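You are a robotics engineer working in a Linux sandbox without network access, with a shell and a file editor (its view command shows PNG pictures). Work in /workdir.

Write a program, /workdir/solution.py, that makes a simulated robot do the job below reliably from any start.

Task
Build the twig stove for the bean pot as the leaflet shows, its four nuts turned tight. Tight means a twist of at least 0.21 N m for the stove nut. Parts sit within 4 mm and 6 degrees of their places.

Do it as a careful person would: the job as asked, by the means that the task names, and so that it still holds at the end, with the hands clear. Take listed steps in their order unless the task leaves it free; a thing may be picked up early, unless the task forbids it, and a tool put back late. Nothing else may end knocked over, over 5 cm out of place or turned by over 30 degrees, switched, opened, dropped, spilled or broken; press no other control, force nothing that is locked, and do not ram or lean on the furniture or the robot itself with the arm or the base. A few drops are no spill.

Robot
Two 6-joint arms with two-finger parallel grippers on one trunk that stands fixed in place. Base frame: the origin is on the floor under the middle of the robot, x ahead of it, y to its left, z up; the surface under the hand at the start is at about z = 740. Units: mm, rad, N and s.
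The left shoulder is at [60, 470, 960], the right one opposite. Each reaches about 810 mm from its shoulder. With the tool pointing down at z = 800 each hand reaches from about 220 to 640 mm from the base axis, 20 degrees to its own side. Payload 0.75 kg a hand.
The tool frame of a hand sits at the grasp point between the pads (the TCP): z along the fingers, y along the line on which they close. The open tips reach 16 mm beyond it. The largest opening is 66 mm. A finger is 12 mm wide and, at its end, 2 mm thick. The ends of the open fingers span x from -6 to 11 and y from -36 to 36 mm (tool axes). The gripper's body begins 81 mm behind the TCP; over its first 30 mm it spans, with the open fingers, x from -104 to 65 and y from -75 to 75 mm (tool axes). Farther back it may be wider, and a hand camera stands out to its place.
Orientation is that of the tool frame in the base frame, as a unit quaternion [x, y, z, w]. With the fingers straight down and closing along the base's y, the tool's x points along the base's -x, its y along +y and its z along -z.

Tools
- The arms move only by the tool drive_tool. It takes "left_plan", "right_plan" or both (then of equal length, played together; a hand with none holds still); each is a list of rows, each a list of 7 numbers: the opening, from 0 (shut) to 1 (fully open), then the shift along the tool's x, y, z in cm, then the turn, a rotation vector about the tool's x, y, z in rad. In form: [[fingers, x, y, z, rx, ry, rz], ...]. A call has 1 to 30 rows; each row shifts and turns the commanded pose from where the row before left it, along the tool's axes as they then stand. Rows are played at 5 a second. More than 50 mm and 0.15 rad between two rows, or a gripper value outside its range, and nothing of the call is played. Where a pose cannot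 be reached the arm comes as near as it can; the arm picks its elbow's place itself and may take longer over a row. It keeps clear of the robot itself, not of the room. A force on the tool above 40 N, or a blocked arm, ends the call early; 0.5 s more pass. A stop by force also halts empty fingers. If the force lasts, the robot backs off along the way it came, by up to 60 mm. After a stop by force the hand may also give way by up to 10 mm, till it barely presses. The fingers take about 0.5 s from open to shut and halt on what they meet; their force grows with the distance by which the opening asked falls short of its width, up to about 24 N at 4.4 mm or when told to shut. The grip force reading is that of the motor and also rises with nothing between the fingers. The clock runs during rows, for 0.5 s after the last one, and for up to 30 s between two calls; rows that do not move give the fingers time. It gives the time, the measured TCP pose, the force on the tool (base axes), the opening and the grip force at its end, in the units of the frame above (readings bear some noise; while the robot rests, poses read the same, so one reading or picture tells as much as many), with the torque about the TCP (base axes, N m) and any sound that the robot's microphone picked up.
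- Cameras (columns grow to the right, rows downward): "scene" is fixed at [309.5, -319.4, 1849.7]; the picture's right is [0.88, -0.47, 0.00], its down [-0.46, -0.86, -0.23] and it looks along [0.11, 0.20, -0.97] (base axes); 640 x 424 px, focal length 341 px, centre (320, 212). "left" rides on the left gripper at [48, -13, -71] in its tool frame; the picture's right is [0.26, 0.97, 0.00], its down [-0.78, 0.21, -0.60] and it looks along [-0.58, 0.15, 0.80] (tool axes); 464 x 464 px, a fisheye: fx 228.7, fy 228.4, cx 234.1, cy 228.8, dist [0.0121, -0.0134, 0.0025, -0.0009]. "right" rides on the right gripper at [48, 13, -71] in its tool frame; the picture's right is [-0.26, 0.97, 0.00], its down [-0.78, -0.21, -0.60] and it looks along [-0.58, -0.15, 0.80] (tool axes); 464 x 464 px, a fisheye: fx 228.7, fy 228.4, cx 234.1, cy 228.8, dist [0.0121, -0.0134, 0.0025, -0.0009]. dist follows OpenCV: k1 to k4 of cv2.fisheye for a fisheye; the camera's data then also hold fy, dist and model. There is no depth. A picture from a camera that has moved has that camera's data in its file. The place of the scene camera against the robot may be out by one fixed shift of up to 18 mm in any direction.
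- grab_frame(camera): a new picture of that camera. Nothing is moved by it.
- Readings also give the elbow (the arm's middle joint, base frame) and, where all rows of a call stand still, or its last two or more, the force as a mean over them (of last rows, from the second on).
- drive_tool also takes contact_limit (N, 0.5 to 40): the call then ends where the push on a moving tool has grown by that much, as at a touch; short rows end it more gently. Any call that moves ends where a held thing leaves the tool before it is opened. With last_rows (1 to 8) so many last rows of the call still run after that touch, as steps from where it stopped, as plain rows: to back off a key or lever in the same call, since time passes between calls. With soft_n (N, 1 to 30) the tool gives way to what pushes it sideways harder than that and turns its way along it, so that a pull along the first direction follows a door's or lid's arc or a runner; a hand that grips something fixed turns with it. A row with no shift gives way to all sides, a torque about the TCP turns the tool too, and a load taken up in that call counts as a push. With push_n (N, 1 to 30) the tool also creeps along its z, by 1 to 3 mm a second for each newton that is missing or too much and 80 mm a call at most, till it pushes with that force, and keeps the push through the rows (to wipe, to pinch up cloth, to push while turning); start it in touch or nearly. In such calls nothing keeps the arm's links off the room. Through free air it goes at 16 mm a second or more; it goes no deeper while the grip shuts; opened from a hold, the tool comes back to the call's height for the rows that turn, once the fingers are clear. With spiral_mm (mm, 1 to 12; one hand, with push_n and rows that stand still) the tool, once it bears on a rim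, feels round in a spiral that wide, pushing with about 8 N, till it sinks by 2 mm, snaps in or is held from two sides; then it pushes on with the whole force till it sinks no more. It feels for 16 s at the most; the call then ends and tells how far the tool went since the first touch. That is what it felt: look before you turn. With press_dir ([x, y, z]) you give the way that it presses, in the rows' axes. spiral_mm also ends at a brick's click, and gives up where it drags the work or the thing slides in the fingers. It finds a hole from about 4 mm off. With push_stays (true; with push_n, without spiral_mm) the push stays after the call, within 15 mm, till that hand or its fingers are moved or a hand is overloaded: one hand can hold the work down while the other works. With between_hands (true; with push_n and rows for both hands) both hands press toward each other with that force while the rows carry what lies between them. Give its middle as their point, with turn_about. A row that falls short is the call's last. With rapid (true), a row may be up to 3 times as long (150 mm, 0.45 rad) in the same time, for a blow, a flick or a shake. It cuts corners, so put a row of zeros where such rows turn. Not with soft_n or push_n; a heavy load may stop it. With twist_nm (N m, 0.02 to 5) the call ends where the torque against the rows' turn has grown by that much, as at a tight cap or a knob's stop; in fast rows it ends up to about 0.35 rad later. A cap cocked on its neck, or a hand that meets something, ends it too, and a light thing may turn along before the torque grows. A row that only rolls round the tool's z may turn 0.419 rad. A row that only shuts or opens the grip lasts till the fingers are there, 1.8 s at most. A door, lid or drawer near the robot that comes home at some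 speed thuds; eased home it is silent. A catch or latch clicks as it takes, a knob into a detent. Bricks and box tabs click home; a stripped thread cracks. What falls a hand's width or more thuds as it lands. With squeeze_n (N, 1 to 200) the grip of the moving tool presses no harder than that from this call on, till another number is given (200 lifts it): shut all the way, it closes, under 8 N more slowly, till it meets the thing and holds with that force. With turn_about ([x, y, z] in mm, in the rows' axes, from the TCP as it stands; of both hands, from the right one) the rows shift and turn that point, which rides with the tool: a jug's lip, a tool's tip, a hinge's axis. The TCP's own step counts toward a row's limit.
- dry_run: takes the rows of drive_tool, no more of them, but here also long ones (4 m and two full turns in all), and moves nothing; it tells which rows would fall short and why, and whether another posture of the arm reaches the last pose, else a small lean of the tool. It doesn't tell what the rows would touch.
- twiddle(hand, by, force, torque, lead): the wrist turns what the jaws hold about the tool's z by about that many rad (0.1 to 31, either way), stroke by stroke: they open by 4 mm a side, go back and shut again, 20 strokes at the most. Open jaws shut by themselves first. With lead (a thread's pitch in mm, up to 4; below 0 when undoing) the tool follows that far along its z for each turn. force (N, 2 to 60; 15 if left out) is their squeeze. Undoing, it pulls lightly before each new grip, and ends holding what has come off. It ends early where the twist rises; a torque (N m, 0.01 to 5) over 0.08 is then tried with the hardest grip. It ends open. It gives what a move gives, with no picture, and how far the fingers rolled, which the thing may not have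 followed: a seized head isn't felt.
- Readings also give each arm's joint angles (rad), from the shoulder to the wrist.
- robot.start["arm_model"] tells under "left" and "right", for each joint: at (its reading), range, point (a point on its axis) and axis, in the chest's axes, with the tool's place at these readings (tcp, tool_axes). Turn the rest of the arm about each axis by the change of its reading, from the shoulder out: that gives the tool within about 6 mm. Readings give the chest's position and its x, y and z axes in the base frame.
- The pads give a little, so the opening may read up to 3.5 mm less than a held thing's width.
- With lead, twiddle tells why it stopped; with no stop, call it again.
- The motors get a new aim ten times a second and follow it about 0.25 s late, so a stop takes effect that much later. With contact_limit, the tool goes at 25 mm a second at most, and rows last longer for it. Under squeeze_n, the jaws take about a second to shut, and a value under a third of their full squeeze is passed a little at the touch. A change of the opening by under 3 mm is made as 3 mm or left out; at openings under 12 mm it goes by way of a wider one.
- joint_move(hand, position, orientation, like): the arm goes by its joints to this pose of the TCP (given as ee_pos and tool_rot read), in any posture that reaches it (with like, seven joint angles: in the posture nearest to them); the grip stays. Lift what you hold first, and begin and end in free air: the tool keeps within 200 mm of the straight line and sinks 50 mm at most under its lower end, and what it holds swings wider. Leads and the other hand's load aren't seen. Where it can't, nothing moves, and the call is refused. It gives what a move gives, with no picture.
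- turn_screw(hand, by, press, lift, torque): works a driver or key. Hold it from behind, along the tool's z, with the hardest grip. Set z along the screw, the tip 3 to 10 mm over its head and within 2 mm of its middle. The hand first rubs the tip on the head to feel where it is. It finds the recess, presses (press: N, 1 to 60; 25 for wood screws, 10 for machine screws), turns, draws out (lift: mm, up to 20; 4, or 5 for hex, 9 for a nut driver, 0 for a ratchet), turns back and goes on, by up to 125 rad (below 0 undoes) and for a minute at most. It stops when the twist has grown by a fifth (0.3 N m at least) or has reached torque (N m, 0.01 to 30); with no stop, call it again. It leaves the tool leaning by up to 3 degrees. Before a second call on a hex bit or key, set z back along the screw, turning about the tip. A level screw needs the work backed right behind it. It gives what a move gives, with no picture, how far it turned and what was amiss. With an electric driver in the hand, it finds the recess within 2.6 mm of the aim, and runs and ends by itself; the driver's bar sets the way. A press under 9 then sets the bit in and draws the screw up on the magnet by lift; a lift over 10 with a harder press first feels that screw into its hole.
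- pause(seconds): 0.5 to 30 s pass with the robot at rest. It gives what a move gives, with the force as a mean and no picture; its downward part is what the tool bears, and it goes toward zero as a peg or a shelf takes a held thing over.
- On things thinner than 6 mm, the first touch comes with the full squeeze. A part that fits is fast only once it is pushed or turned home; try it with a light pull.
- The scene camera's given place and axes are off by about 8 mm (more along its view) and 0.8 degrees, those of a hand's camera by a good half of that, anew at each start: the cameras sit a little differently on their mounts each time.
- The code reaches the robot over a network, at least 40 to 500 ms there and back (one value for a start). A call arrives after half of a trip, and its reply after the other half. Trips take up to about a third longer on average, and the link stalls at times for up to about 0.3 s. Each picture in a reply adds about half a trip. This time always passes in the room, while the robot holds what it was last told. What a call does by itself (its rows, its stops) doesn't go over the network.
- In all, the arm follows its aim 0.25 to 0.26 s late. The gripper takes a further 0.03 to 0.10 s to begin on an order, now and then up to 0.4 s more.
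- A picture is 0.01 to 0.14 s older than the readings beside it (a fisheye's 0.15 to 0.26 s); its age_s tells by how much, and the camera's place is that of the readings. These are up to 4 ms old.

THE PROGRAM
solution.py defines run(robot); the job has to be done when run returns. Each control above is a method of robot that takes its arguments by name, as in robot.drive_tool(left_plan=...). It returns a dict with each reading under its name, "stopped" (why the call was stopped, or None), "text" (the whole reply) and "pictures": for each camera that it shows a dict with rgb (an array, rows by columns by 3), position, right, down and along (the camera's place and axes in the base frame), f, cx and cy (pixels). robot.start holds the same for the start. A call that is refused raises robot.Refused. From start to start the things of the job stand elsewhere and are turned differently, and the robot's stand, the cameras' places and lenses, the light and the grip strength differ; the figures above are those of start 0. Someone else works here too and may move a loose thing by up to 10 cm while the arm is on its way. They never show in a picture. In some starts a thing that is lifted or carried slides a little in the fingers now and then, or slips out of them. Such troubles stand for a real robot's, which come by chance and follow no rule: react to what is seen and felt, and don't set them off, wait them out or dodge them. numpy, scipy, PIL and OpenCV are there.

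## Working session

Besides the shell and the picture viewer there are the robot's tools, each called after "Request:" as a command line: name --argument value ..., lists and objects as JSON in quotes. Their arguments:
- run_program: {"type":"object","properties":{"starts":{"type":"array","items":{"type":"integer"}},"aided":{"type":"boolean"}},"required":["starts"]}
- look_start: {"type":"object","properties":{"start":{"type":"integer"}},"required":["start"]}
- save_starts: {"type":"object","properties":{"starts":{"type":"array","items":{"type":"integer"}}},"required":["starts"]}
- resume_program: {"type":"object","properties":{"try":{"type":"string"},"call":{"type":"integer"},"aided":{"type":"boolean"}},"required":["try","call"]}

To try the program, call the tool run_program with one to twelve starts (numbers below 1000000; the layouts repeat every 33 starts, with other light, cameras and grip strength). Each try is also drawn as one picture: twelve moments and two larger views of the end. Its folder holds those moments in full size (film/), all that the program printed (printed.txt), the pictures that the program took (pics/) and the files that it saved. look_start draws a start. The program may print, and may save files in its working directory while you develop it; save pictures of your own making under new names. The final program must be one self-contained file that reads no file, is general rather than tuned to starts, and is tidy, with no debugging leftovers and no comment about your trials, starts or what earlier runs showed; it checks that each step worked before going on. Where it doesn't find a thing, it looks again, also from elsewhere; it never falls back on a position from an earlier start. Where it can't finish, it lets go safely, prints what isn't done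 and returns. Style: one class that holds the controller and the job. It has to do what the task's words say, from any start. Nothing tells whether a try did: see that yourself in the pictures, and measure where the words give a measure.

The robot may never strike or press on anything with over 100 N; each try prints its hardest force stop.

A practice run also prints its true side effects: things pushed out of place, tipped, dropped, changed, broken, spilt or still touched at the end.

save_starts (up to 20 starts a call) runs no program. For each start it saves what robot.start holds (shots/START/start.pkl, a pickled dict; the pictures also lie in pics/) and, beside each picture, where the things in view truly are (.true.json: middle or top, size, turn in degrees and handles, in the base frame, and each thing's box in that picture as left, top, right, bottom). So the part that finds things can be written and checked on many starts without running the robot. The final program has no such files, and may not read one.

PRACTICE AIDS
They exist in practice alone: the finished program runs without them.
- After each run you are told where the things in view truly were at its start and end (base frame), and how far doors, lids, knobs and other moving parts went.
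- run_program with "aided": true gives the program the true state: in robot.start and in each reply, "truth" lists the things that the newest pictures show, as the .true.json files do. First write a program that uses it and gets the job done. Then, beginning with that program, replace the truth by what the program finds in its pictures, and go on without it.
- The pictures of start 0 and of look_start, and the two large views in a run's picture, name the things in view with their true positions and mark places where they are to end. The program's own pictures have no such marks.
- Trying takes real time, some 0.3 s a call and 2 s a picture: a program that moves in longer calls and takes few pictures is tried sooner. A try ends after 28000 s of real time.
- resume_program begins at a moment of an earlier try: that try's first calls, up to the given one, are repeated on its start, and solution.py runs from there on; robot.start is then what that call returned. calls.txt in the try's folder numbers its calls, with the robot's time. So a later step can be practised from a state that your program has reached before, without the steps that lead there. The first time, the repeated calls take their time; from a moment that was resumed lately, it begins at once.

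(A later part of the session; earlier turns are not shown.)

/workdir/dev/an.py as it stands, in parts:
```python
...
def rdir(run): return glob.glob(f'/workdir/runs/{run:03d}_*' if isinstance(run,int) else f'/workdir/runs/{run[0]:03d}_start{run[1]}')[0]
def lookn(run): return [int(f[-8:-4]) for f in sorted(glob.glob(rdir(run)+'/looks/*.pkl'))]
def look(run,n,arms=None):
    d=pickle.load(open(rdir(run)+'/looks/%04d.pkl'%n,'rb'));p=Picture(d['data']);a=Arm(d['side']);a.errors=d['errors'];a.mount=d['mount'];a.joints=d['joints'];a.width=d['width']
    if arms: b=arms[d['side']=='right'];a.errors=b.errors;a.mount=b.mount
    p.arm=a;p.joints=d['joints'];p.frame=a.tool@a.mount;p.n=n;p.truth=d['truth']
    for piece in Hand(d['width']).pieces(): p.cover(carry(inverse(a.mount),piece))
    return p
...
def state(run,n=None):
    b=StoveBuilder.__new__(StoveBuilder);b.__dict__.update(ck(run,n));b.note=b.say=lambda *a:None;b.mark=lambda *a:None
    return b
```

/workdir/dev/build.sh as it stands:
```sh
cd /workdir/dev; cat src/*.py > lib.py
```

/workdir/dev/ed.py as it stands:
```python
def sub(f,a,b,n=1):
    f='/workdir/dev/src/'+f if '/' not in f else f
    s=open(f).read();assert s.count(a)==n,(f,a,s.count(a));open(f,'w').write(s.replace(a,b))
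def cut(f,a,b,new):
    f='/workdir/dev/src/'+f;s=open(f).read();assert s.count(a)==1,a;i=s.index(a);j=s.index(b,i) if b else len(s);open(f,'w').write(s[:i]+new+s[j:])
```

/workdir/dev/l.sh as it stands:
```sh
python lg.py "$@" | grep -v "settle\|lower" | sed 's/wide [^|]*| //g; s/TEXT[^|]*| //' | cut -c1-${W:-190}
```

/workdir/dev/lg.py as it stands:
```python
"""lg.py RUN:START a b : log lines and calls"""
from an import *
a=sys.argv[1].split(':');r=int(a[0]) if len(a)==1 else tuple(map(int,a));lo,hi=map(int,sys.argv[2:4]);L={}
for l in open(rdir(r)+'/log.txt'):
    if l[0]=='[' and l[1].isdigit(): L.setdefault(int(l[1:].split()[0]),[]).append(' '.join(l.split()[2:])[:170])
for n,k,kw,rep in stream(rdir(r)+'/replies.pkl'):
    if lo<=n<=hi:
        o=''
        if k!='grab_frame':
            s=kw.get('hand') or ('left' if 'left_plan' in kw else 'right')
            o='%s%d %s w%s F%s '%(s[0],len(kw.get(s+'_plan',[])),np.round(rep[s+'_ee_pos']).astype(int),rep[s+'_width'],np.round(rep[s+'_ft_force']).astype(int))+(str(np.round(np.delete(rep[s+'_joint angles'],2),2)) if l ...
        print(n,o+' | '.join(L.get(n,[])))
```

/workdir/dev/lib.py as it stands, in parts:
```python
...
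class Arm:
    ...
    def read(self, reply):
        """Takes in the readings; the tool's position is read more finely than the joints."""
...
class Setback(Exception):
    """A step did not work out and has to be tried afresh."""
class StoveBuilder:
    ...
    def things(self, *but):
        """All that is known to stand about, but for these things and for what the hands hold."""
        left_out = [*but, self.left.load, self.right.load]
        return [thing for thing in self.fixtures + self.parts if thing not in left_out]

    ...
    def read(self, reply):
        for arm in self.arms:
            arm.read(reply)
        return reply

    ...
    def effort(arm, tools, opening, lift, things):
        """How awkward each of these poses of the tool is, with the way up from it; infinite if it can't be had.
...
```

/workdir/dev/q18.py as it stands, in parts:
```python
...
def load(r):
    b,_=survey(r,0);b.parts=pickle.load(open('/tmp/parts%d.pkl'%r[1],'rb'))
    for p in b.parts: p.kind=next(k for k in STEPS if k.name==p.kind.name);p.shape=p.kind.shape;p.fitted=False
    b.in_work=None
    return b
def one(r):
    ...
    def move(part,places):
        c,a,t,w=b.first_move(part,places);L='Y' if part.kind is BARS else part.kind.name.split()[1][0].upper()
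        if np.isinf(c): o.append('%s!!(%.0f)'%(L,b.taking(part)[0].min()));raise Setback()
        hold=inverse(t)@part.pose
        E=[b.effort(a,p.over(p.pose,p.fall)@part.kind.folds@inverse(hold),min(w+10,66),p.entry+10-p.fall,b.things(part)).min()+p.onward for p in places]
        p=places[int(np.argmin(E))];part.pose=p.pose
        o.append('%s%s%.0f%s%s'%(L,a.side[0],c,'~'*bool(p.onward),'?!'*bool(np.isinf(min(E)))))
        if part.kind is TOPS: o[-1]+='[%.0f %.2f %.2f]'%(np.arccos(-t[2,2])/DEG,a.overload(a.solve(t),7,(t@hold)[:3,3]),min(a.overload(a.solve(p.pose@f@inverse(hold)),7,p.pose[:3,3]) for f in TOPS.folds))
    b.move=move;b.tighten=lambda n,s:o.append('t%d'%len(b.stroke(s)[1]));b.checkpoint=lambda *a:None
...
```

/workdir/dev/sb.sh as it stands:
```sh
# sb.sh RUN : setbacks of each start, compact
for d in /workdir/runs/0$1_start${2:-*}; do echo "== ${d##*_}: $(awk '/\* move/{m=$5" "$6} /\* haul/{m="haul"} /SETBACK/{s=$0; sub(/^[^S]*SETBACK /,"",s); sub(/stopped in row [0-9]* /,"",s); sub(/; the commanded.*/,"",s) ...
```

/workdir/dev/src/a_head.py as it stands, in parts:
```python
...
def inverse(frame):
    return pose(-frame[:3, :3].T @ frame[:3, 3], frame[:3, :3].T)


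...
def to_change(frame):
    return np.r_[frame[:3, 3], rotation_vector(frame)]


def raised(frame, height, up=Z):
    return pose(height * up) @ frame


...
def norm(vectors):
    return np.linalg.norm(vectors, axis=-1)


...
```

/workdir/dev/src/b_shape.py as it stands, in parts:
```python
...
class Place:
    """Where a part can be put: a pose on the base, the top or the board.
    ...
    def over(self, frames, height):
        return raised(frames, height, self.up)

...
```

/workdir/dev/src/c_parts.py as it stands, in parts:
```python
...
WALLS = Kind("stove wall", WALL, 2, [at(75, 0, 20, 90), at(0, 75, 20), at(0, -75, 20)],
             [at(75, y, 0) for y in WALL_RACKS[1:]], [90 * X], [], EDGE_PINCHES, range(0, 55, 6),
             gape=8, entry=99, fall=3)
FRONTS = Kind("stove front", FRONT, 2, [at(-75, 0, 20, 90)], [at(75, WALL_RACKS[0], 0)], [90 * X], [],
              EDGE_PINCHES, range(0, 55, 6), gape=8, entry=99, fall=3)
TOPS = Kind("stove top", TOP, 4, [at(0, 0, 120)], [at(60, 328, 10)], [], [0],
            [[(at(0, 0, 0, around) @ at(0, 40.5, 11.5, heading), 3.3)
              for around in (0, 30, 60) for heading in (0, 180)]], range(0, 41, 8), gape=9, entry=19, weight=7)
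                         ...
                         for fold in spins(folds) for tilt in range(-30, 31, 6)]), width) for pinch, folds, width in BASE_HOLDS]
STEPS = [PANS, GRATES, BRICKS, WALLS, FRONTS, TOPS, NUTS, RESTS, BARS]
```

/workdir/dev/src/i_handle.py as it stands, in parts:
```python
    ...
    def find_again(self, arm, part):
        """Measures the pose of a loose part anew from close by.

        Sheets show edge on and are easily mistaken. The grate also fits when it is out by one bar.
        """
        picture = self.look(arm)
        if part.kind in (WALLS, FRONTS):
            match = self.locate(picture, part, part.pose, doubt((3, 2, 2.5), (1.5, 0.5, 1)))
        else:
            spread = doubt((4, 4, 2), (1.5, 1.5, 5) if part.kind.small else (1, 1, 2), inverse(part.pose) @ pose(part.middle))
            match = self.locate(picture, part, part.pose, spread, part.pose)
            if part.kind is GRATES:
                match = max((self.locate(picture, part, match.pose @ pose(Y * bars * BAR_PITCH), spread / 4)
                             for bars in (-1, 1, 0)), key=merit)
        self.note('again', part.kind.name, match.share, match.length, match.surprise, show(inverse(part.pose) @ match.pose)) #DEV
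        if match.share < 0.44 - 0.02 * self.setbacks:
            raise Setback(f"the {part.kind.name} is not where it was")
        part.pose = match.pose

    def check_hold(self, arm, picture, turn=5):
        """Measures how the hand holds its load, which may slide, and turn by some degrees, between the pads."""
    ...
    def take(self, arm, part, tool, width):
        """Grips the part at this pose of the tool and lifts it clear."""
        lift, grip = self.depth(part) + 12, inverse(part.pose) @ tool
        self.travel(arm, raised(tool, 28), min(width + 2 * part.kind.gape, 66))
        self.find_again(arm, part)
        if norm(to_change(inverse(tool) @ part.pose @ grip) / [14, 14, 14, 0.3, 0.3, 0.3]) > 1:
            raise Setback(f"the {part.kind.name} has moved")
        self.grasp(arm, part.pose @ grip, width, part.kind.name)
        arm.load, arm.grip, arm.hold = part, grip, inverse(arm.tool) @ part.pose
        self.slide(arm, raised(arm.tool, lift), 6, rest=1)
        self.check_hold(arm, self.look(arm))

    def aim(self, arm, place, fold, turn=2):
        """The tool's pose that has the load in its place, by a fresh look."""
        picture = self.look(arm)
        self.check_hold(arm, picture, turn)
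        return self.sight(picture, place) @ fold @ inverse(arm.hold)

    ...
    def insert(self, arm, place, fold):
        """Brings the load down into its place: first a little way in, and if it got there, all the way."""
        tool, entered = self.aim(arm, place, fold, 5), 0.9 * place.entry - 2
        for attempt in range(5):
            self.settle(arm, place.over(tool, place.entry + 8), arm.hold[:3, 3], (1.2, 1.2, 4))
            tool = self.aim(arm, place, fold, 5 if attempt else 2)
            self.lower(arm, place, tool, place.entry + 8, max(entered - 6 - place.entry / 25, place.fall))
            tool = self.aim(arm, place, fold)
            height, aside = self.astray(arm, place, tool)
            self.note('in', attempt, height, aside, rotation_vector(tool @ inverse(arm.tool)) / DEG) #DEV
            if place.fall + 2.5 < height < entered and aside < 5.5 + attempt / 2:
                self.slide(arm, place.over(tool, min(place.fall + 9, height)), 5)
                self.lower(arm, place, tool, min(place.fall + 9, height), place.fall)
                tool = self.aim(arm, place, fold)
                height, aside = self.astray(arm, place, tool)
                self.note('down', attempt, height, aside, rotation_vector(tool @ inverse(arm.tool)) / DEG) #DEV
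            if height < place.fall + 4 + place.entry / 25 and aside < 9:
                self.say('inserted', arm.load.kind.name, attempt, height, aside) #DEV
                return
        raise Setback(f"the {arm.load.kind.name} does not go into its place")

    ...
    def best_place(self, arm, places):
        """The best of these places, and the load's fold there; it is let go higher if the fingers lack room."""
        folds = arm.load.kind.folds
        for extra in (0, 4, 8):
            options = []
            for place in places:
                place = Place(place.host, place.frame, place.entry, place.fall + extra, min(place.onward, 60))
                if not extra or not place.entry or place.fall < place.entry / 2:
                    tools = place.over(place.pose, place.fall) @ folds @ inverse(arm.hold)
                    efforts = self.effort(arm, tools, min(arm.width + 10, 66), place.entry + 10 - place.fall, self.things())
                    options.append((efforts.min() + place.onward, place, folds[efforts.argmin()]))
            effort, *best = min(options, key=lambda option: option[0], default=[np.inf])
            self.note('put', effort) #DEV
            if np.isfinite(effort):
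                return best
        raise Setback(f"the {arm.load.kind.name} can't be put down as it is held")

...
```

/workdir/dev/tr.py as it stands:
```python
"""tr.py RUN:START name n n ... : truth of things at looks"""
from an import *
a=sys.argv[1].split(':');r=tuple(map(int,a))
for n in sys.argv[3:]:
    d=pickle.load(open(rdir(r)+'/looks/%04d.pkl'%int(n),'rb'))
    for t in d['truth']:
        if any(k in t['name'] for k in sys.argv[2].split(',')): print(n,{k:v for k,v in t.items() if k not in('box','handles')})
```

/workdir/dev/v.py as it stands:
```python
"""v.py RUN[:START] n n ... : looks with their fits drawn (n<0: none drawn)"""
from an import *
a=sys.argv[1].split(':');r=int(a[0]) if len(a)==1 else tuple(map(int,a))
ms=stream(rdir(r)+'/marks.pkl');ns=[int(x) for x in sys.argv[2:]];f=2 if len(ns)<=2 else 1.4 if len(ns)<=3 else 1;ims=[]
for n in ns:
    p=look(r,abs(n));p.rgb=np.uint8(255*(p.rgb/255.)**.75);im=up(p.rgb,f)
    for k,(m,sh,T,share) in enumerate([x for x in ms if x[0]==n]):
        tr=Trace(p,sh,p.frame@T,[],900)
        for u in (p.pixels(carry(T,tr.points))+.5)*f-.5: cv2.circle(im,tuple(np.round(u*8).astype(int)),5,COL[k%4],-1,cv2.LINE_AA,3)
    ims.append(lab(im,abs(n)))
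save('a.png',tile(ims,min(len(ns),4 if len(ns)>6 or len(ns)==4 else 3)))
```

```bash
cd /workdir/dev; cat > /tmp/e.py <<'E'
from ed import sub, cut
f='i_handle.py'
sub(f,"if part.kind in (WALLS, FRONTS):","if part.kind in SHEETS:")
sub(f,"and aside < 5.5 + attempt / 2:","and aside < (5.5 + attempt / 2 if arm.load.kind in SHEETS else 9):")
sub('c_parts.py',"STEPS = [","SHEETS = [WALLS, FRONTS]\nSTEPS = [")
s=open('q18.py').read()
a=s.index("        E=[b.effort");e=s.index("        if part.kind is TOPS")
s=s[:a]+"""        a.load,a.hold,a.width=part,hold,w
        try: p,_=b.best_place(a,places)
        except Setback: o.append(L+'?!');raise
        finally: a.load=None
        part.pose=p.pose;o.append('%s%s%.0f%s%s'%(L,a.side[0],c,'~'*bool(p.onward),'^'*bool(p.fall>part.kind.fall*(p.entry>0))))
"""+s[e:]
open('q18.py','w').write(s)
E
python - < /tmp/e.py && sh build.sh && python q18.py 57 37; W=230 sh l.sh 52:57 36 47
cat > /tmp/e.py <<'E'
from an import *
r=(52,61);cks=sorted(int(f.split('_')[-1][:-4]) for f in glob.glob(rdir(r)+'/ck_*.pkl'));c=[k for k in cks if k<350][-1];b=state(r,c);a=next(a for a in b.arms if a.load)
b.note=lambda *x:print('  ',*[round(v,2) if isinstance(v,float) else v for v in x])
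for n in lookn(r):
    if c<n<=368:
        p=look(r,n,b.arms);a.joints=p.joints;p.arm=a;print(n,end='');b.check_hold(a,p,2)
E
python - < /tmp/e.py
```

```text
37 DRAGr[-66.  24.]>[380. -92.  -3.][0. 0.] Tl1[24 -0.31 0.23] t29 t29 t29 30s
57 Nr20~^ DRAGr[-49.   9.]>[395. -84.   1.][0. 0.] Tl1[24 -0.12 0.24] t29 t29 t29 29s
36 
37 r9 [ 115 -123  960] w66.0 F[ 1 -9 -1] 
38 
39 r14 [ 356 -456  964] w66.0 F[8 0 1] CHECKPOINT surveyed | * calibrated 37 [ 4 5 10] | * search 0 [] [] | CHECKPOINT searched | * haul [-47. 17. 0.] 6.22 1 [-113. 21. 28.] [396.9 -80.7 -1.3] | * move stove nut 20.84 right 38
40 r23 [275 -59 800] w45.0 F[0 2 2] 
41 drift 0.91 426.47 2.68 [-0.1 -2.3 -1.1 -0.2 -0.3 0.2] | again stove nut 0.81 222.0 0.93 [ 0.5 -1.3 1.8 0.1 0.2 0. ]
44 r1 [276 -60 776] w27.0 F[4 8 8] gripped 27.0 27
45 r8 [275 -60 799] w27.0 F[ 0 -1 -4] 
46 hold 27.0 0.78 238 6.84 [-0.1 -0.4 1.2 -1.2 1.2 -0.7] | put inf | SETBACK the stove nut can't be put down as it is held
47 r3 [275 -60 800] w27.0 F[ -6 -13   2] 
335   hold 2.7 0.75 571 0.58 [ 1.5 -0.  -2.1  0.2 -0.4 -0.1]
339   hold 2.7 0.72 564 0.14 [ 1.7 -0.  -1.9  0.1 -0.7 -0.2]
347   hold 2.7 0.74 549 5.58 [ 2.3 -0.2 -0.1  0.7  2.9 -0.3]
351       wide 0.24 0.85 [  3.3  -0.1  40.2  -0.5 -16.1   1.3]
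   hold 2.7 0.85 758 9.65 [  0.1  -0.4 -42.5   0.2  18.9  -1.3]
356   hold 2.7 0.89 764 3.12 [ -0.9  -0.6 -42.2  -0.2  20.6  -0.2]
363   hold 2.7 0.87 764 1.27 [ -0.7  -0.4 -42.8  -0.2  20.2  -0.3]
368   hold 2.7 0.81 754 4.97 [ -3.7  -0.3 -42.7  -0.   23.8  -0. ]
```

```bash
cd /workdir/dev; cat > /tmp/e.py <<'E'
from ed import sub, cut
f='i_handle.py'
cut(f,'        for extra in (0, 4, 8):','            effort, *best','''        for extra in (0, 4, 8, 16, 30, 45):
            options = []
            for place in places:
                if extra <= (max(place.entry / 2 - place.fall, 0) if place.entry else 8):
                    place = Place(place.host, place.frame, place.entry, place.fall + extra, min(place.onward, 60))
                    tools = place.over(place.pose, place.fall) @ folds @ inverse(arm.hold)
                    efforts = self.effort(arm, tools, min(arm.width + 10, 66), place.entry + 10 - place.fall, self.things())
                    options.append((efforts.min() + place.onward, place, folds[efforts.argmin()]))
''')
sub(f,'''        tool, entered = self.aim(arm, place, fold, 5), 0.9 * place.entry - 2
        for attempt in range(5):
''','''        planned, entered = inverse(arm.hold), 0.9 * place.entry - 2
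        tool = self.aim(arm, place, fold, 5)
        for attempt in range(5):
            if far_apart(planned, inverse(arm.hold)):
                raise Setback(f"the {arm.load.kind.name} has slid in the fingers")
''')
sub(f,"if norm(to_change(inverse(tool) @ part.pose @ grip) / [14, 14, 14, 0.3, 0.3, 0.3]) > 1:","if far_apart(tool, part.pose @ grip):")
sub('a_head.py','''def raised(''','''def far_apart(first, second):
    return norm(to_change(inverse(first) @ second) / [14, 14, 14, 0.3, 0.3, 0.3]) > 1


def raised(''')
E
python - < /tmp/e.py && sh build.sh && python -c "import lib"; cat /workdir/solution.py; df -h /workdir | tail -1
```

```text
import sys,time
sys.path.insert(0,'/workdir/dev')
from dv import *
import lib
lib.print=lambda *a:None
Dev.MOST=12
def run(robot):
    try: Dev(robot).build()
    except SystemExit as x: print(x)
/dev/vda        252G  7.8G   74G  10% /
```

Request:
run_program --starts '[70,88,90,94,72,67]'

```text
start 70: the program ran to its end; ended at 1939 s after 1092 calls; force stops 3, the hardest at 60 N; side effects: stove board is still touched; stove twig rest is still touched; picture: runs/053_start70/film.png
truly, at the start (base frame, mm): stove base middle [419.0, -108.0, 821.0], turned -90.0 degrees; ash pan middle [477.0, 57.0, 763.0], turned -90.0 degrees; fire grate middle [352.0, 57.0, 766.0], turned -90.0 degrees; fire brick middle [462.0, -238.0, 795.0], turned 0.0 degrees; fire brick middle [462.0, -286.0, 795.0], turned 0.0 degrees; fire brick middle [462.0, -334.0, 795.0], turned 0.0 degrees; stove wall middle [457.0, -501.0, 801.0], turned 0.0 degrees; stove wall middle [457.0, -461.0, 801.0], turned 0.0 degrees; stove wall middle [457.0, -421.0, 801.0], turned 0.0 degrees; stove front middle [457.0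, -381.0, 801.0], turned 0.0 degrees; stove top middle [442.0, 220.0, 771.0], turned -90.0 degrees; pot rest middle [329.0, -506.0, 774.0], turned 131.0 degrees; pot rest middle [387.0, -296.0, 774.0], turned 177.0 degrees; pot rest middle [347.0, -366.0, 774.0], turned -167.0 degrees; pot rest middle [208.0, -193.0, 762.0], turned -162.0 degrees; twig bar middle [253.0, -233.0, 770.0], turned -63.0 degrees
truly, at the end (base frame, mm): stove base middle [348.0, -97.0, 821.0], turned -88.0 degrees; ash pan middle [372.0, -95.0, 783.0], turned -88.0 degrees; fire grate middle [371.0, -96.0, 801.0], turned -88.0 degrees; fire brick middle [373.0, -155.0, 815.0], turned 3.0 degrees; fire brick middle [430.0, -95.0, 815.0], turned -88.0 degrees; stove wall middle [375.0, -170.0, 821.0], turned 2.0 degrees; stove front middle [296.0, -99.0, 821.0], turned -88.0 degrees; stove top middle [372.0, -96.0, 881.0], turned -87.0 degrees; pot rest middle [433.0, -93.0, 884.0], turned 56.0 degrees; pot rest middle [375.0, -157.0, 884.0], turned -127.0 degrees; pot rest middle [368.0, -35.0, 884.0], turned -129.0 degrees; pot rest middle [311.0, -99.0, 884.0], turned -178.0 degrees; twig bar middle [385.0, -220.0, 763.0], turned 177.0 degrees; stove nut middle [444.0, -19.0, 882.0], turned 52.0 degrees; stove nut middle [294.0, -24.0, 882.0], turned 46.0 degrees; stove nut middle [299.0, -174.0, 882.0], turned 166.0 degrees
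too many setbacks

start 88: the program ran to its end; ended at 1962 s after 898 calls; force stops 2, the hardest at 40 N; side effects: none; picture: runs/053_start88/film.png
truly, at the start (base frame, mm): stove base middle [462.0, -169.0, 821.0], turned -88.0 degrees; ash pan middle [514.0, -2.0, 763.0], turned -88.0 degrees; fire grate middle [278.0, -130.0, 762.0], turned -163.0 degrees; fire brick middle [511.0, -298.0, 795.0], turned 2.0 degrees; fire brick middle [512.0, -346.0, 795.0], turned 2.0 degrees; fire brick middle [514.0, -394.0, 795.0], turned 2.0 degrees; stove wall middle [516.0, -561.0, 801.0], turned 2.0 degrees; stove wall middle [514.0, -521.0, 801.0], turned 2.0 degrees; stove wall middle [513.0, -481.0, 801.0], turned 2.0 degrees; stove front middle [511.0, -441.0, 801.0], turned 2.0 degrees; stove top middle [473.0, 159.0, 771.0], turned -88.0 degrees; pot rest middle [315.0, -266.0, 774.0], turned 156.0 degrees; pot rest middle [301.0, -534.0, 774.0], turned 150.0 degrees; pot rest middle [604.0, -303.0, 762.0], turned -15.0 degrees; pot rest middle [302.0, -335.0, 774.0], turned -81.0 degrees; twig bar middle [305.0, -433.0, 770.0], turned -124.0 degrees
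truly, at the end (base frame, mm): stove base middle [407.0, -69.0, 821.0], turned -125.0 degrees; ash pan middle [425.0, -82.0, 783.0], turned -125.0 degrees; fire grate middle [425.0, -82.0, 801.0], turned 56.0 degrees; fire brick middle [460.0, -34.0, 815.0], turned -35.0 degrees; fire brick middle [474.0, -117.0, 815.0], turned 55.0 degrees; fire brick middle [392.0, -130.0, 815.0], turned -36.0 degrees; stove wall middle [469.0, -21.0, 821.0], turned 145.0 degrees; stove wall middle [487.0, -125.0, 821.0], turned 55.0 degrees; stove wall middle [384.0, -144.0, 821.0], turned 145.0 degrees; stove front middle [364.0, -40.0, 821.0], turned 55.0 degrees; stove top middle [427.0, -84.0, 881.0], turned -35.0 degrees; pot rest middle [476.0, -120.0, 884.0], turned -28.0 degrees; pot rest middle [462.0, -34.0, 884.0], turned -7.0 degrees; pot rest middle [377.0, -49.0, 884.0], turned -178.0 degrees; pot rest middle [391.0, -134.0, 884.0], turned -115.0 degrees; twig bar middle [333.0, -17.0, 790.0], turned 55.0 degrees

start 90: the program ran to its end; ended at 2414 s after 1001 calls; force stops 0; side effects: none; picture: runs/053_start90/film.png
truly, at the start (base frame, mm): stove base middle [419.0, -95.0, 821.0], turned -90.0 degrees; ash pan middle [478.0, 70.0, 763.0], turned -90.0 degrees; fire grate middle [353.0, 70.0, 766.0], turned -90.0 degrees; fire brick middle [463.0, -225.0, 795.0], turned 0.0 degrees; fire brick middle [463.0, -273.0, 795.0], turned 0.0 degrees; fire brick middle [463.0, -321.0, 795.0], turned 0.0 degrees; stove wall middle [459.0, -488.0, 801.0], turned 0.0 degrees; stove wall middle [459.0, -448.0, 801.0], turned 0.0 degrees; stove wall middle [459.0, -408.0, 801.0], turned 0.0 degrees; stove front middle [458.0, -368.0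, 801.0], turned 0.0 degrees; stove top middle [442.0, 233.0, 771.0], turned -90.0 degrees; pot rest middle [263.0, -155.0, 774.0], turned -165.0 degrees; pot rest middle [252.0, -422.0, 774.0], turned 135.0 degrees; pot rest middle [210.0, -196.0, 762.0], turned 43.0 degrees; pot rest middle [380.0, -563.0, 762.0], turned -13.0 degrees; twig bar middle [341.0, -347.0, 770.0], turned -107.0 degrees
truly, at the end (base frame, mm): stove base middle [384.0, -83.0, 821.0], turned -90.0 degrees; ash pan middle [408.0, -83.0, 783.0], turned -90.0 degrees; fire grate middle [409.0, -84.0, 801.0], turned -90.0 degrees; fire brick middle [409.0, -23.0, 815.0], turned 180.0 degrees; fire brick middle [408.0, -142.0, 815.0], turned 0.0 degrees; fire brick middle [466.0, -84.0, 815.0], turned 90.0 degrees; stove wall middle [406.0, -158.0, 821.0], turned 180.0 degrees; stove front middle [332.0, -81.0, 821.0], turned -90.0 degrees; stove top middle [409.0, -84.0, 881.0], turned -1.0 degrees; pot rest middle [408.0, -144.0, 884.0], turned 93.0 degrees; pot rest middle [469.0, -85.0, 884.0], turned -45.0 degrees; pot rest middle [409.0, -23.0, 884.0], turned -21.0 degrees; pot rest middle [348.0, -83.0, 884.0], turned 128.0 degrees; twig bar middle [295.0, -82.0, 790.0], turned 90.0 degrees; stove nut middle [333.0, -7.0, 882.0], turned 11.0 degrees; stove nut middle [482.0, -158.0, 882.0], turned 76.0 degrees

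start 94: the program ran to its end; ended at 2359 s after 1180 calls; force stops 0; side effects: none; picture: runs/053_start94/film.png
truly, at the start (base frame, mm): stove base middle [558.0, 21.0, 821.0], turned -92.0 degrees; ash pan middle [621.0, 184.0, 763.0], turned -92.0 degrees; fire grate middle [496.0, 187.0, 766.0], turned -92.0 degrees; fire brick middle [598.0, -111.0, 795.0], turned -2.0 degrees; fire brick middle [596.0, -159.0, 795.0], turned -2.0 degrees; fire brick middle [595.0, -207.0, 795.0], turned -2.0 degrees; stove wall middle [585.0, -373.0, 801.0], turned -2.0 degrees; stove wall middle [586.0, -333.0, 801.0], turned -2.0 degrees; stove wall middle [587.0, -293.0, 801.0], turned -2.0 degrees; stove front middle [589.0, -253.0, 801.0], turned -2.0 degrees; stove top middle [591.0, 348.0, 771.0], turned -92.0 degrees; pot rest middle [516.0, -137.0, 774.0], turned -151.0 degrees; pot rest middle [396.0, -2.0, 774.0], turned -82.0 degrees; pot rest middle [666.0, -121.0, 774.0], turned 162.0 degrees; pot rest middle [471.0, -320.0, 774.0], turned 63.0 degrees; twig bar middle [521.0, -402.0, 770.0], turned -11.0 degrees
truly, at the end (base frame, mm): stove base middle [468.0, 41.0, 821.0], turned -90.0 degrees; ash pan middle [493.0, 40.0, 783.0], turned -90.0 degrees; fire grate middle [492.0, 41.0, 801.0], turned -90.0 degrees; fire brick middle [552.0, 40.0, 815.0], turned -91.0 degrees; stove wall middle [566.0, 42.0, 821.0], turned 90.0 degrees; stove wall middle [492.0, -35.0, 821.0], turned 0.0 degrees; stove front middle [417.0, 41.0, 821.0], turned 90.0 degrees; stove top middle [492.0, 41.0, 881.0], turned -90.0 degrees; pot rest middle [491.0, -20.0, 884.0], turned -79.0 degrees; pot rest middle [432.0, 42.0, 884.0],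 turned 94.0 degrees; pot rest middle [554.0, 40.0, 884.0], turned 176.0 degrees; pot rest middle [492.0, 101.0, 884.0], turned 56.0 degrees; twig bar middle [378.0, 42.0, 790.0], turned 90.0 degrees; stove nut middle [417.0, 116.0, 882.0], turned -164.0 degrees; stove nut middle [567.0, 116.0, 882.0], turned -28.0 degrees; stove nut middle [567.0, -34.0, 882.0], turned -58.0 degrees

start 72: the program ran to its end; ended at 1554 s after 798 calls; force stops 0; side effects: none; picture: runs/053_start72/film.png
truly, at the start (base frame, mm): stove base middle [419.0, -108.0, 821.0], turned -90.0 degrees; ash pan middle [477.0, 57.0, 763.0], turned -90.0 degrees; fire grate middle [352.0, 57.0, 766.0], turned -90.0 degrees; fire brick middle [462.0, -238.0, 795.0], turned 0.0 degrees; fire brick middle [462.0, -286.0, 795.0], turned 0.0 degrees; fire brick middle [462.0, -334.0, 795.0], turned 0.0 degrees; stove wall middle [457.0, -501.0, 801.0], turned 0.0 degrees; stove wall middle [457.0, -461.0, 801.0], turned 0.0 degrees; stove wall middle [457.0, -421.0, 801.0], turned 0.0 degrees; stove front middle [457.0, -381.0, 801.0], turned 0.0 degrees; stove top middle [442.0, 220.0, 771.0], turned -90.0 degrees; pot rest middle [554.0, -431.0, 762.0], turned -107.0 degrees; pot rest middle [328.0, -413.0, 774.0], turned 90.0 degrees; pot rest middle [267.0, -376.0, 774.0], turned 169.0 degrees; pot rest middle [209.0, -325.0, 762.0], turned -47.0 degrees; twig bar middle [347.0, -548.0, 758.0], turned -9.0 degrees
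truly, at the end (base frame, mm): stove base middle [366.0, -102.0, 821.0], turned -89.0 degrees; ash pan middle [390.0, -99.0, 783.0], turned -89.0 degrees; fire grate middle [391.0, -99.0, 801.0], turned -88.0 degrees; fire brick middle [391.0, -159.0, 815.0], turned -179.0 degrees; fire brick middle [449.0, -101.0, 815.0], turned -90.0 degrees; stove wall middle [389.0, -26.0, 821.0], turned -178.0 degrees; stove wall middle [391.0, -175.0, 821.0], turned -179.0 degrees; stove front middle [315.0, -103.0, 821.0], turned -88.0 degrees; stove top middle [392.0, -103.0, 881.0], turned -179.0 degrees; pot rest middle [392.0, -164.0, 884.0], turned -157.0 degrees; pot rest middle [452.0, -101.0, 884.0], turned 29.0 degrees; pot rest middle [390.0, -42.0, 884.0], turned 63.0 degrees; pot rest middle [330.0, -104.0, 884.0], turned 153.0 degrees; twig bar middle [277.0, -103.0, 790.0], turned 91.0 degrees; stove nut middle [466.0, -175.0, 882.0], turned -158.0 degrees; stove nut middle [313.0, -28.0, 882.0], turned -45.0 degrees

start 67: the program ran to its end; ended at 1853 s after 988 calls; force stops 3, the hardest at 40 N; side effects: none; picture: runs/053_start67/film.png
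truly, at the start (base frame, mm): stove base middle [469.0, -8.0, 821.0], turned -90.0 degrees; ash pan middle [527.0, 157.0, 763.0], turned -90.0 degrees; fire grate middle [402.0, 157.0, 766.0], turned -90.0 degrees; fire brick middle [512.0, -138.0, 795.0], turned 0.0 degrees; fire brick middle [512.0, -186.0, 795.0], turned 0.0 degrees; fire brick middle [512.0, -234.0, 795.0], turned 0.0 degrees; stove wall middle [507.0, -401.0, 801.0], turned 0.0 degrees; stove wall middle [507.0, -361.0, 801.0], turned 0.0 degrees; stove wall middle [507.0, -321.0, 801.0], turned 0.0 degrees; stove front middle [507.0, -281.0, 801.0], turned 0.0 degrees; stove top middle [492.0, 320.0, 771.0], turned -90.0 degrees; pot rest middle [260.0, 81.0, 762.0], turned -30.0 degrees; pot rest middle [291.0, -196.0, 774.0], turned -132.0 degrees; pot rest middle [414.0, -273.0, 774.0], turned -104.0 degrees; pot rest middle [413.0, -333.0, 774.0], turned 106.0 degrees; twig bar middle [273.0, -108.0, 758.0], turned 4.0 degrees
truly, at the end (base frame, mm): stove base middle [413.0, 5.0, 821.0], turned -90.0 degrees; ash pan middle [436.0, 5.0, 783.0], turned -90.0 degrees; fire grate middle [435.0, 6.0, 801.0], turned 90.0 degrees; fire brick middle [495.0, 5.0, 815.0], turned 91.0 degrees; fire brick middle [437.0, 64.0, 815.0], turned 0.0 degrees; fire brick middle [436.0, -53.0, 815.0], turned 180.0 degrees; stove wall middle [437.0, -70.0, 821.0], turned -180.0 degrees; stove wall middle [512.0, 5.0, 821.0], turned 90.0 degrees; stove front middle [361.0, 6.0, 821.0], turned -90.0 degrees; stove top middle [436.0, 6.0, 881.0], turned 90.0 degrees; pot rest middle [437.0, 67.0, 884.0], turned -174.0 degrees; pot rest middle [497.0, 6.0, 884.0], turned 121.0 degrees; pot rest middle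 [375.0, 6.0, 884.0], turned 168.0 degrees; pot rest middle [435.0, -55.0, 884.0], turned 93.0 degrees; twig bar middle [325.0, 5.0, 790.0], turned 90.0 degrees; stove nut middle [512.0, 81.0, 882.0], turned 0.0 degrees
```

```bash
cd /workdir/dev; sh sb.sh 53; grep -h "wrench" /workdir/runs/053_*/log.txt | cut -d' ' -f5- | cut -c1-90 | head -40
```

```text
== start67: [324] wall: wall does not sit in hand as it did|[326] wall: (right hand): force|[330] wall: (right hand): force|[334] wall: (right hand): force| fitted 19/19
== start70: [49] haul: (right hand): arm was blocked|[69] haul: (right hand): arm was blocked|[88] haul: a pose was out of reach|[363] top: (left hand): force|[785] twig bar: (right hand): held thing left tool|[840] twig bar: twig bar does not go into its place|[882] twig bar: twig bar does not go into its place|[888] twig bar: hand has met something|[931] twig bar: twig bar does not go into its place|[995] twig bar: fingers did not get twig bar|[1010] twig bar: (right hand): force|[1060] twig bar: twig bar does not go into its place|[1092] twig bar: (right hand): force| fitted 18/19
== start72: [48] haul: (right hand): arm was blocked|[67] haul: (right hand): arm was blocked|[87] haul: (right hand): arm was blocked|[727] pot rest: pot rest is not where it was put| fitted 19/19
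== start88: [163] nut: (right hand): force|[183] haul: (right hand): force|[200] haul: (right hand): arm was blocked| fitted 19/19
== start90: [41] nut: nut has moved|[93] pot rest: pot rest has slid in fingers|[98] haul: pot rest has slid in fingers|[129] haul: (right hand): arm was blocked|[505] nut: (left hand): held thing left tool|[633] nut: nut is not where it was put| fitted 19/19
== start94: [547] wall: wall gets no nearer to its place|[773] nut: fingers did not get nut on its stud| fitted 19/19
left 0.01 [0.23 0.47 0.34] 26.6 32.9
right 0.01 [0.35 0.32] 26.9 33.5
left 0.06 [0.26 0.47] 26.2 32.9
right 0.04 [-0.03  0.24  0.29  0.41] 26.2 33.4
right 0.02 [ 0.03 -0.16  0.06  0.34  0.47] 26.1 33.0
right -0.04 [0.28 0.17] 26.7 32.8
right 0.07 [0.19 0.39 0.45] 26.1 32.8
right 0.1 [0.34 0.28] 26.7 33.0
right 0.01 [0.37 0.25] 26.8 32.6
right 0.08 [ 0.23  0.22  0.13 -0.02  0.    0.28  0.49] 26.2 31.0
right 0.04 [0.06 0.16 0.4  0.43] 26.2 33.2
right 0.04 [0.38 0.45] 26.6 33.5
left 0.04 [ 0.19  0.06 -0.04  0.13  0.45  0.4 ] 26.4 33.2
right -0.01 [0.44 0.56] 25.9 32.7
right 0.12 [0.32 0.32] 26.6 33.5
right -0.04 [0.32 0.24] 26.9 33.6
right -0.02 [0.46 0.42] 26.2 33.1
right 0.0 [0.1  0.02 0.32 0.44] 26.0 33.0
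right 0.1 [0.3 0.4] 26.2 33.3
right 0.05 [0.34 0.38] 26.0 33.3
left 0.03 [0.08 0.3  0.27] 26.7 20.9
right 0.03 [ 0.1   0.07 -0.01  0.14  0.31  0.26] 26.7 19.8
left 0.06 [0.16 0.22 0.33 0.25] 26.9 21.0
right 0.1 [0.12 0.07 0.08 0.22 0.14 0.05 0.   0.02] 27.3 21.0
right 0.11 [0.07 0.08 0.01 0.14 0.16 0.08 0.03 0.02] 27.3 20.8
right 0.06 [0.16 0.12 0.05 0.17 0.19 0.06 0.11 0.06] 27.3 21.4
right 0.12 [ 0.16  0.08 -0.06  0.11  0.08  0.04  0.07  0.06] 27.3 21.3
right 0.11 [ 0.15  0.16  0.03  0.02  0.06  0.09  0.06 -0.03] 27.1 21.3
right 0.1 [ 0.17  0.16  0.03 -0.07  0.14  0.07  0.07  0.07] 27.1 20.8
right -0.07 [0.38 0.36] 27.1 20.8
```

```bash
cd /workdir/dev; for s in 88 90 94; do echo == $s; grep -h "wrench\|\* stroke\|SETBACK.*nut" /workdir/runs/053_start$s/log.txt | cut -d' ' -f1,4- | cut -c1-100; done | awk '/^==/{print; next} {print}' | tail -48
```

```text
== 88
[538 stroke 0.96 left 29 0.15
[568 wrench left 0.04 [ 0.19  0.06 -0.04  0.13  0.45  0.4 ] 26.4 33.2
[597 stroke 0.55 right 29 0.15
[620 wrench right -0.01 [0.44 0.56] 25.9 32.7
[653 stroke 2.39 right 10 30.09
[712 wrench right 0.12 [0.32 0.32] 26.6 33.5
[740 stroke 0.55 right 29 0.15
[765 wrench right -0.04 [0.32 0.24] 26.9 33.6
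== 90
[41 the stove nut has moved
[467 stroke 0.55 right 29 0.25
[492 wrench right -0.02 [0.46 0.42] 26.2 33.1
[535 stroke 0.55 right 29 0.25
[564 wrench right 0.0 [0.1  0.02 0.32 0.44] 26.0 33.0
[633 the stove nut is not where it was put
[745 stroke 0.55 right 29 0.63
[771 wrench right 0.1 [0.3 0.4] 26.2 33.3
[810 stroke 2.51 right 10 29.75
[871 wrench right 0.05 [0.34 0.38] 26.0 33.3
== 94
[695 stroke 0.55 left 29 0.33
[719 wrench left 0.03 [0.08 0.3  0.27] 26.7 20.9
[745 stroke 1.02 right 29 0.33
[773 the fingers did not get the nut on its stud
[788 stroke 1.28 right 29 1.45
[799 wrench right 0.03 [ 0.1   0.07 -0.01  0.14  0.31  0.26] 26.7 19.8
[828 stroke 2.28 left 12 29.99
[884 wrench left 0.06 [0.16 0.22 0.33 0.25] 26.9 21.0
[910 stroke 3.43 right 8 38.73
[987 wrench right 0.1 [0.12 0.07 0.08 0.22 0.14 0.05 0.   0.02] 27.3 21.0
[997 wrench right 0.11 [0.07 0.08 0.01 0.14 0.16 0.08 0.03 0.02] 27.3 20.8
[1007 wrench right 0.06 [0.16 0.12 0.05 0.17 0.19 0.06 0.11 0.06] 27.3 21.4
[1017 wrench right 0.12 [ 0.16  0.08 -0.06  0.11  0.08  0.04  0.07  0.06] 27.3 21.3
[1027 wrench right 0.11 [ 0.15  0.16  0.03  0.02  0.06  0.09  0.06 -0.03] 27.1 21.3
[1037 wrench right 0.1 [ 0.17  0.16  0.03 -0.07  0.14  0.07  0.07  0.07] 27.1 20.8
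[1041 wrench right -0.07 [0.38 0.36] 27.1 20.8
```

View /workdir/runs/053_start70/film.png

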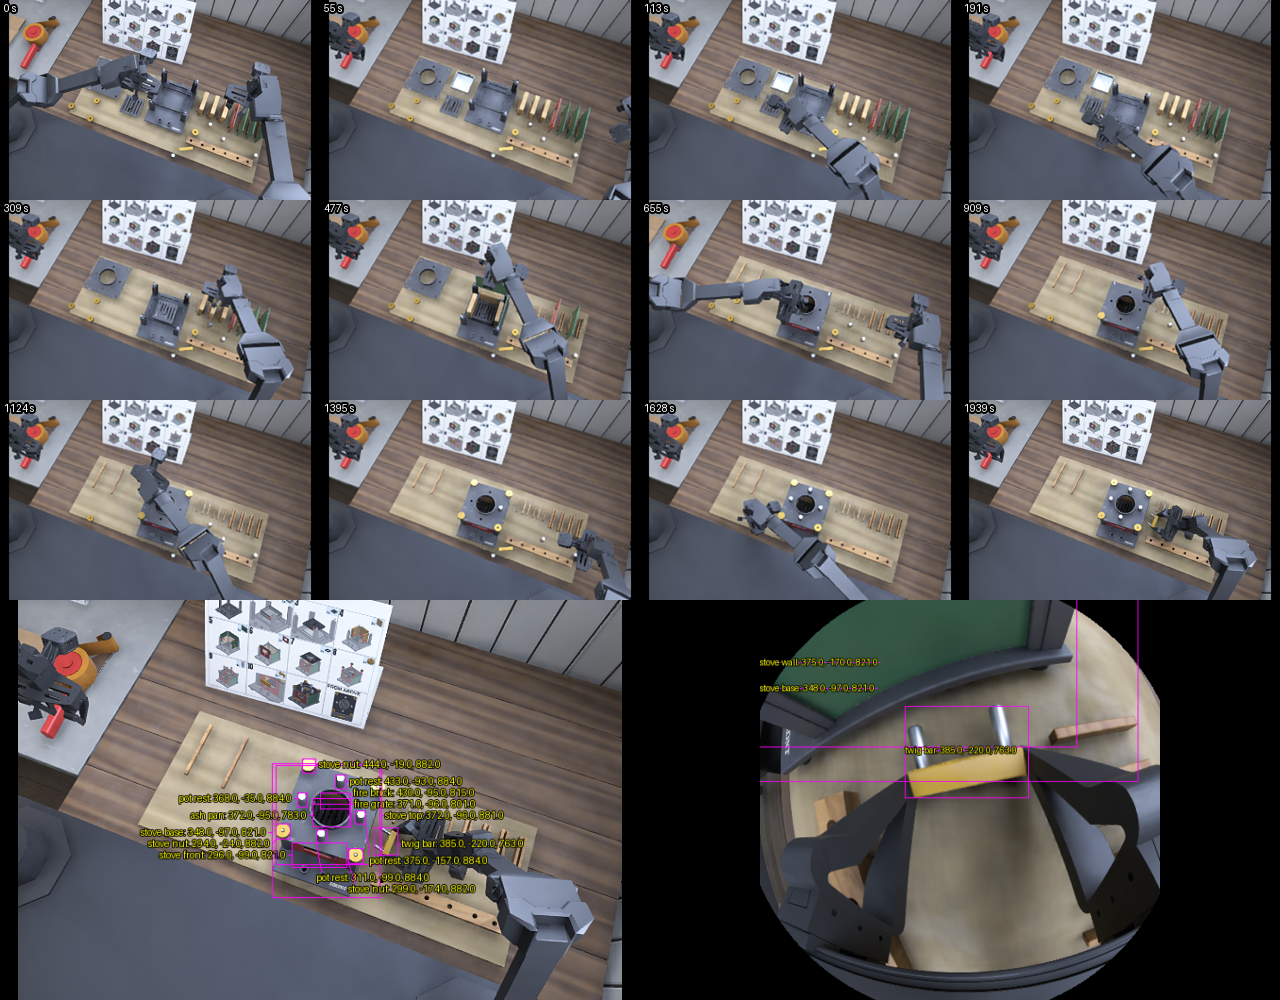

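```bash
cd /workdir/dev; W=200 sh l.sh 53:70 775 842 | grep -v "stops so far: [0-9]*$" | head -48
```

```text
775 r9 [311 -96 950] w28.7 F[ 0  0 -4] TEXT stops so far: 3, the hardest at 60 N
776 drift 0.79 1499.91 4.7 [ 1.1 2.5 1.1 0.1 -0.1 0.8] | * seated pot rest 0.74 4.68 [-3.8 1.3 -0.3 1.3 4.5 -0.9] | CHECKPOINT fitted pot rest | * move twig bar 3.76 right 43
777 r30 [ 269 -217  910] w31.7 F[5 4 0] TEXT stops so far: 3, the hardest at 60 N
778 r14 [ 256 -241  819] w31.7 F[1 2 4] TEXT stops so far: 3, the hardest at 60 N
779 again twig bar 0.84 260.01 2.31 [ 0.9 -1.5 -2.5 -0. 1.1 0.1]
782 r1 [ 256 -238  788] w11.2 F[2 0 8] gripped 11.2 11.8
783 r7 [ 257 -238  804] w11.2 F[ 0  1 -8] TEXT stops so far: 3, the hardest at 60 N
784 hold 11.2 0.71 193 6.06 [ 1.9 0.5 -4.2 0.7 1.6 -0.8] | put 4.2
785 r29 [ 282 -290  822] w0.0 F[-1 -1  0] SETBACK stopped in row 8 (right hand): the held thing left the tool; the commanded pose is now the measured one
786 r3 [ 282 -290  822] w0.0 F[-2  0  0] TEXT stops so far: 3, the hardest at 60 N
787 r1 [ 282 -290  822] w13.9 F[-2 -1  0] TEXT stops so far: 3, the hardest at 60 N
788 r9 [ 284 -288  864] w13.9 F[ 1  0 -5] TEXT stops so far: 3, the hardest at 60 N
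789 r0 [ 285 -288  864] w13.9 F[ 5  5 -1] TEXT stops so far: 3, the hardest at 60 N
790 r11 [ 307 -288  864] w66.0 F[-6 -3  0] TEXT stops so far: 3, the hardest at 60 N
791 drift 0.7 2532.61 4.3 [ 0.1 2.5 0.7 0. -0.4 -0.2]
792 r22 [ 274 -340  853] w66.0 F[ 6  1 -2] TEXT stops so far: 3, the hardest at 60 N
793 drift 0.69 1218.31 5.68 [ 3.5 2.8 1.9 0.3 -0.4 -0.4] | * found twig bar 0.62 736.0 [ 16.2 -8.1 -10.9 29.4 135.4 85.4] | in seat 0.0 0.0 0.0 | * move twig bar 21.53 right 43
794 r30 [ 252 -295  802] w66.0 F[-4 -2  2] TEXT stops so far: 3, the hardest at 60 N
795 r6 [ 250 -284  797] w66.0 F[-4 -3  2] TEXT stops so far: 3, the hardest at 60 N
796 again twig bar 0.66 436.0 13.92 [-2. 0.7 -1. 5.4 1.2 0.5]
799 r1 [ 249 -283  770] w57.1 F[-1 -1  3] gripped 57.1 57.4
800 r7 [ 248 -284  786] w57.1 F[-1  0 -7] TEXT stops so far: 3, the hardest at 60 N
801 hold 57.1 0.72 436 15.08 [ 0. 0.5 -3.4 -0.2 14.1 1.1] | put 20.6
802 r30 [240  95 814] w57.1 F[2 1 1] TEXT stops so far: 3, the hardest at 60 N
803 r4 [239  95 774] w57.1 F[0 0 1] CHECKPOINT hover | joints [1.18 1.01 0.9 0.27 1.13 1.84]
804 hold 57.1 0.7 439 5.5 [ 0.7 -0.8 -3. -0.1 18.4 0.5] | drift 0.81 246.28 0.99 [ 0.2 0.9 -1.2 0.2 0.2 0.2] | drift 0.81 246.28 0.99 [ 0.2 0.9 -1.2 0.2 0.2 0.2]
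807 hold 57.1 0.67 432 2.19 [ 0.9 -0.5 -3.4 -0.2 18.4 0.4] | drift 0.88 248.74 0.27 [ 0.4 0.5 0.3 -0. -0. 0.2] | drift 0.88 248.74 0.27 [ 0.4 0.5 0.3 -0. -0. 0.2]
811 hold 57.1 0.66 429 1.71 [ 1. -0.3 -3.6 0. 18.3 0.6] | drift 0.86 252.37 0.35 [ 0.4 0.5 0.2 -0. -0. 0.2] | drift 0.86 252.37 0.35 [ 0.4 0.5 0.2 -0. -0. 0.2] | in 0 7.08 1.34 [-0.56 -0.12 0.5 ]
815 hold 57.1 0.67 430 3.99 [ 0.8 -0.7 -3.1 -0.3 18.6 0.3] | drift 0.87 249.69 0.19 [ 0. 0.3 0.3 -0. -0.1 0.1] | drift 0.87 249.69 0.19 [ 0. 0.3 0.3 -0. -0.1 0.1]
819 hold 57.1 0.66 430 1.84 [ 1. -0.3 -3.5 -0.1 18.3 0.7] | drift 0.87 254.9 0.52 [ 1. 0.8 0.2 -0. -0. 0.3] | drift 0.87 254.9 0.52 [ 1. 0.8 0.2 -0. -0. 0.3] | in 1 6.74 1.9 [0.22 0.14 0.27]
821 hold 57.1 0.65 430 2.79 [ 1.1 -0.1 -3.8 0.2 18.2 1. ] | drift 0.87 253.18 0.46 [ 0.5 0.6 0.4 -0. -0.1 0.2] | drift 0.87 253.18 0.46 [ 0.5 0.6 0.4 -0. -0.1 0.2]
825 hold 57.1 0.67 432 2.2 [ 0.9 -0.5 -3.5 -0.2 18.4 0.5] | drift 0.87 249.36 0.29 [ 0.8 0.5 0.4 -0. -0.1 0.2] | drift 0.87 249.36 0.29 [ 0.8 0.5 0.4 -0. -0.1 0.2] | in 2 6.59 0.6 [-0.85 0.16 -0.2 ]
828 hold 57.1 0.68 434 4.2 [ 0.7 -0.7 -3.2 -0.3 18.7 0.4] | drift 0.89 245.83 0.55 [ 0.1 0.7 -0.8 0.1 0.2 0.2] | drift 0.89 245.83 0.55 [ 0.1 0.7 -0.8 0.1 0.2 0.2]
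832 hold 57.1 0.64 433 2.51 [ 1.1 -0.1 -3.8 0.2 18.1 0.9] | drift 0.86 254.08 0.38 [ 0.8 0.6 0.3 -0. -0.1 0.2] | drift 0.86 254.08 0.38 [ 0.8 0.6 0.3 -0. -0.1 0.2] | in 3 7.45 1.58 [0.44 0.04 0.22]
836 hold 57.1 0.71 431 4.28 [ 0.7 -0.7 -3.2 -0.2 18.9 0.5] | drift 0.88 246.84 0.3 [ 0.9 0.7 0.1 -0. -0. 0.2] | drift 0.88 246.84 0.3 [ 0.9 0.7 0.1 -0. -0. 0.2]
840 hold 57.1 0.68 431 4.32 [ 0.6 0.4 -3. 0.2 18.9 1.1] | drift 0.88 251.02 0.29 [ 0.7 0.7 -0. 0. 0. 0.2] | drift 0.88 251.02 0.29 [ 0.7 0.7 -0. 0. 0. 0.2] | in 4 6.03 2.53 [-0.08 -0.23 0.62] | SETBAC
841 r3 [244  96 769] w57.1 F[ 0  0 -6] TEXT stops so far: 3, the hardest at 60 N
842 r9 [246  98 807] w57.1 F[ 0  0 -5] TEXT stops so far: 3, the hardest at 60 N
```

```bash
cd /workdir/dev; grep -h "SETBACK\|\* move\|\* found\| put \|gripped\| in 0\| in 4\|again\|inserted" /workdir/runs/053_start70/log.txt | awk '{n=substr($1,2)+0} n>=840' | cut -c1-130; python v.py 53:70 784 796 801 811 1092; python tr.py 53:70 bar 793 811
```

```text
[840 1591] in 4 6.03 2.53 [-0.08 -0.23  0.62]
[840 1591] SETBACK the twig bar does not go into its place
[843 1596] put 66.5
[851 1606] in 0 6.91 2.5 [ 0.17 -0.08  0.37]
[882 1632] in 4 6.43 1.09 [-1.38  0.09 -0.63]
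[882 1632] SETBACK the twig bar does not go into its place
[885 1637] put inf
[885 1637] put 25.59
[888 1648] SETBACK the hand has met something
[891 1654] put 66.07
[900 1670] in 0 8.09 1.83 [ 1.81  0.56 -1.12]
[931 1705] in 4 4.52 1.19 [ 0.4  -0.2   0.74]
[931 1705] SETBACK the twig bar does not go into its place
[939 1722] put 13.05
[949 1743] in 0 12.15 7.99 [12.65  1.41 -1.73]
[956 1752] * inserted twig bar 1 0.82 4.12
[959 1757] again twig bar 0.66 398.0 13.96 [ 0.4 -0.8  0.7 -5.2  0.7 -2. ]
[959 1757] * move twig bar 8.54 right 43
[961 1765] again twig bar 0.7 278.54 10.35 [-1.1  1.2 -0.6  4.7  1.2  0.9]
[964 1771] gripped 57.4 57.4
[966 1773] put 4.14
[979 1793] in 0 7.81 1.44 [ 0.29 -0.67 -0.06]
[985 1803] * inserted twig bar 0 3.99 1.94
[988 1808] again twig bar 0.34 318.0 11.15 [-3.1  3.4  1.7 -4.2 -1.  -0.1]
[988 1808] * move twig bar 3.89 right 1
[990 1810] again twig bar 0.46 258.0 0.74 [-0.7  2.  -1.3  0.1 -0.  -0.1]
[995 1816] gripped 0.0 57.4
[995 1816] SETBACK the fingers did not get the twig bar
[1003 1829] * found twig bar 0.0 0.0 [0. 0. 0. 0. 0. 0.]
[1003 1829] * move twig bar 15.32 right 43
[1005 1841] again twig bar 0.65 350.0 4.45 [ 1.7 -3.   1.6 -1.4 -0.1 -1.9]
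[1010 1848] SETBACK stopped in row 1 (right hand): the force on the tool passed its limit at 40 N (the readings are from after the
[1017 1858] * found twig bar 0.56 754.0 [-1.6  2.2 -1.8 -1.2 -0.   1.8]
[1017 1858] * move twig bar 15.49 right 43
[1019 1867] again twig bar 0.69 426.0 6.03 [ 1.3 -6.3  1.7 -9.8  0.4 -2.5]
[1023 1875] gripped 57.4 57.4
[1025 1877] put 12.81
[1034 1890] in 0 9.74 1.28 [-0.98 -0.46 -0.26]
[1060 1912] in 4 10.37 4.12 [-2.2   0.71  2.4 ]
[1060 1912] SETBACK the twig bar does not go into its place
[1060 1912] put inf
[1060 1912] put 3.02
[1070 1921] in 0 9.38 1.97 [-0.79  0.52  0.62]
[1092 1939] SETBACK stopped in row 1 (right hand): the force on the tool passed its limit at 40 N (the readings are from after theTraceback (most recent call last):
  File "/workdir/dev/v.py", line 6, in <module>
    p=look(r,abs(n));p.rgb=np.uint8(255*(p.rgb/255.)**.75);im=up(p.rgb,f)
  File "/workdir/dev/an.py", line 6, in look
    d=pickle.load(open(rdir(run)+'/looks/%04d.pkl'%n,'rb'));p=Picture(d['data']);a=Arm(d['side']);a.errors=d['errors'];a.mount=d['mount'];a.joints=d['joints'];a.width=d['width']
                  ~~~~^^^^^^^^^^^^^^^^^^^^^^^^^^^^^^^^^^^^
FileNotFoundError: [Errno 2] No such file or directory: '/workdir/runs/053_start70/looks/1092.pkl'
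Traceback (most recent call last):
  File "/workdir/dev/tr.py", line 6, in <module>
    for t in d['truth']:
             ~^^^^^^^^^
TypeError: 'NoneType' object is not iterable
```

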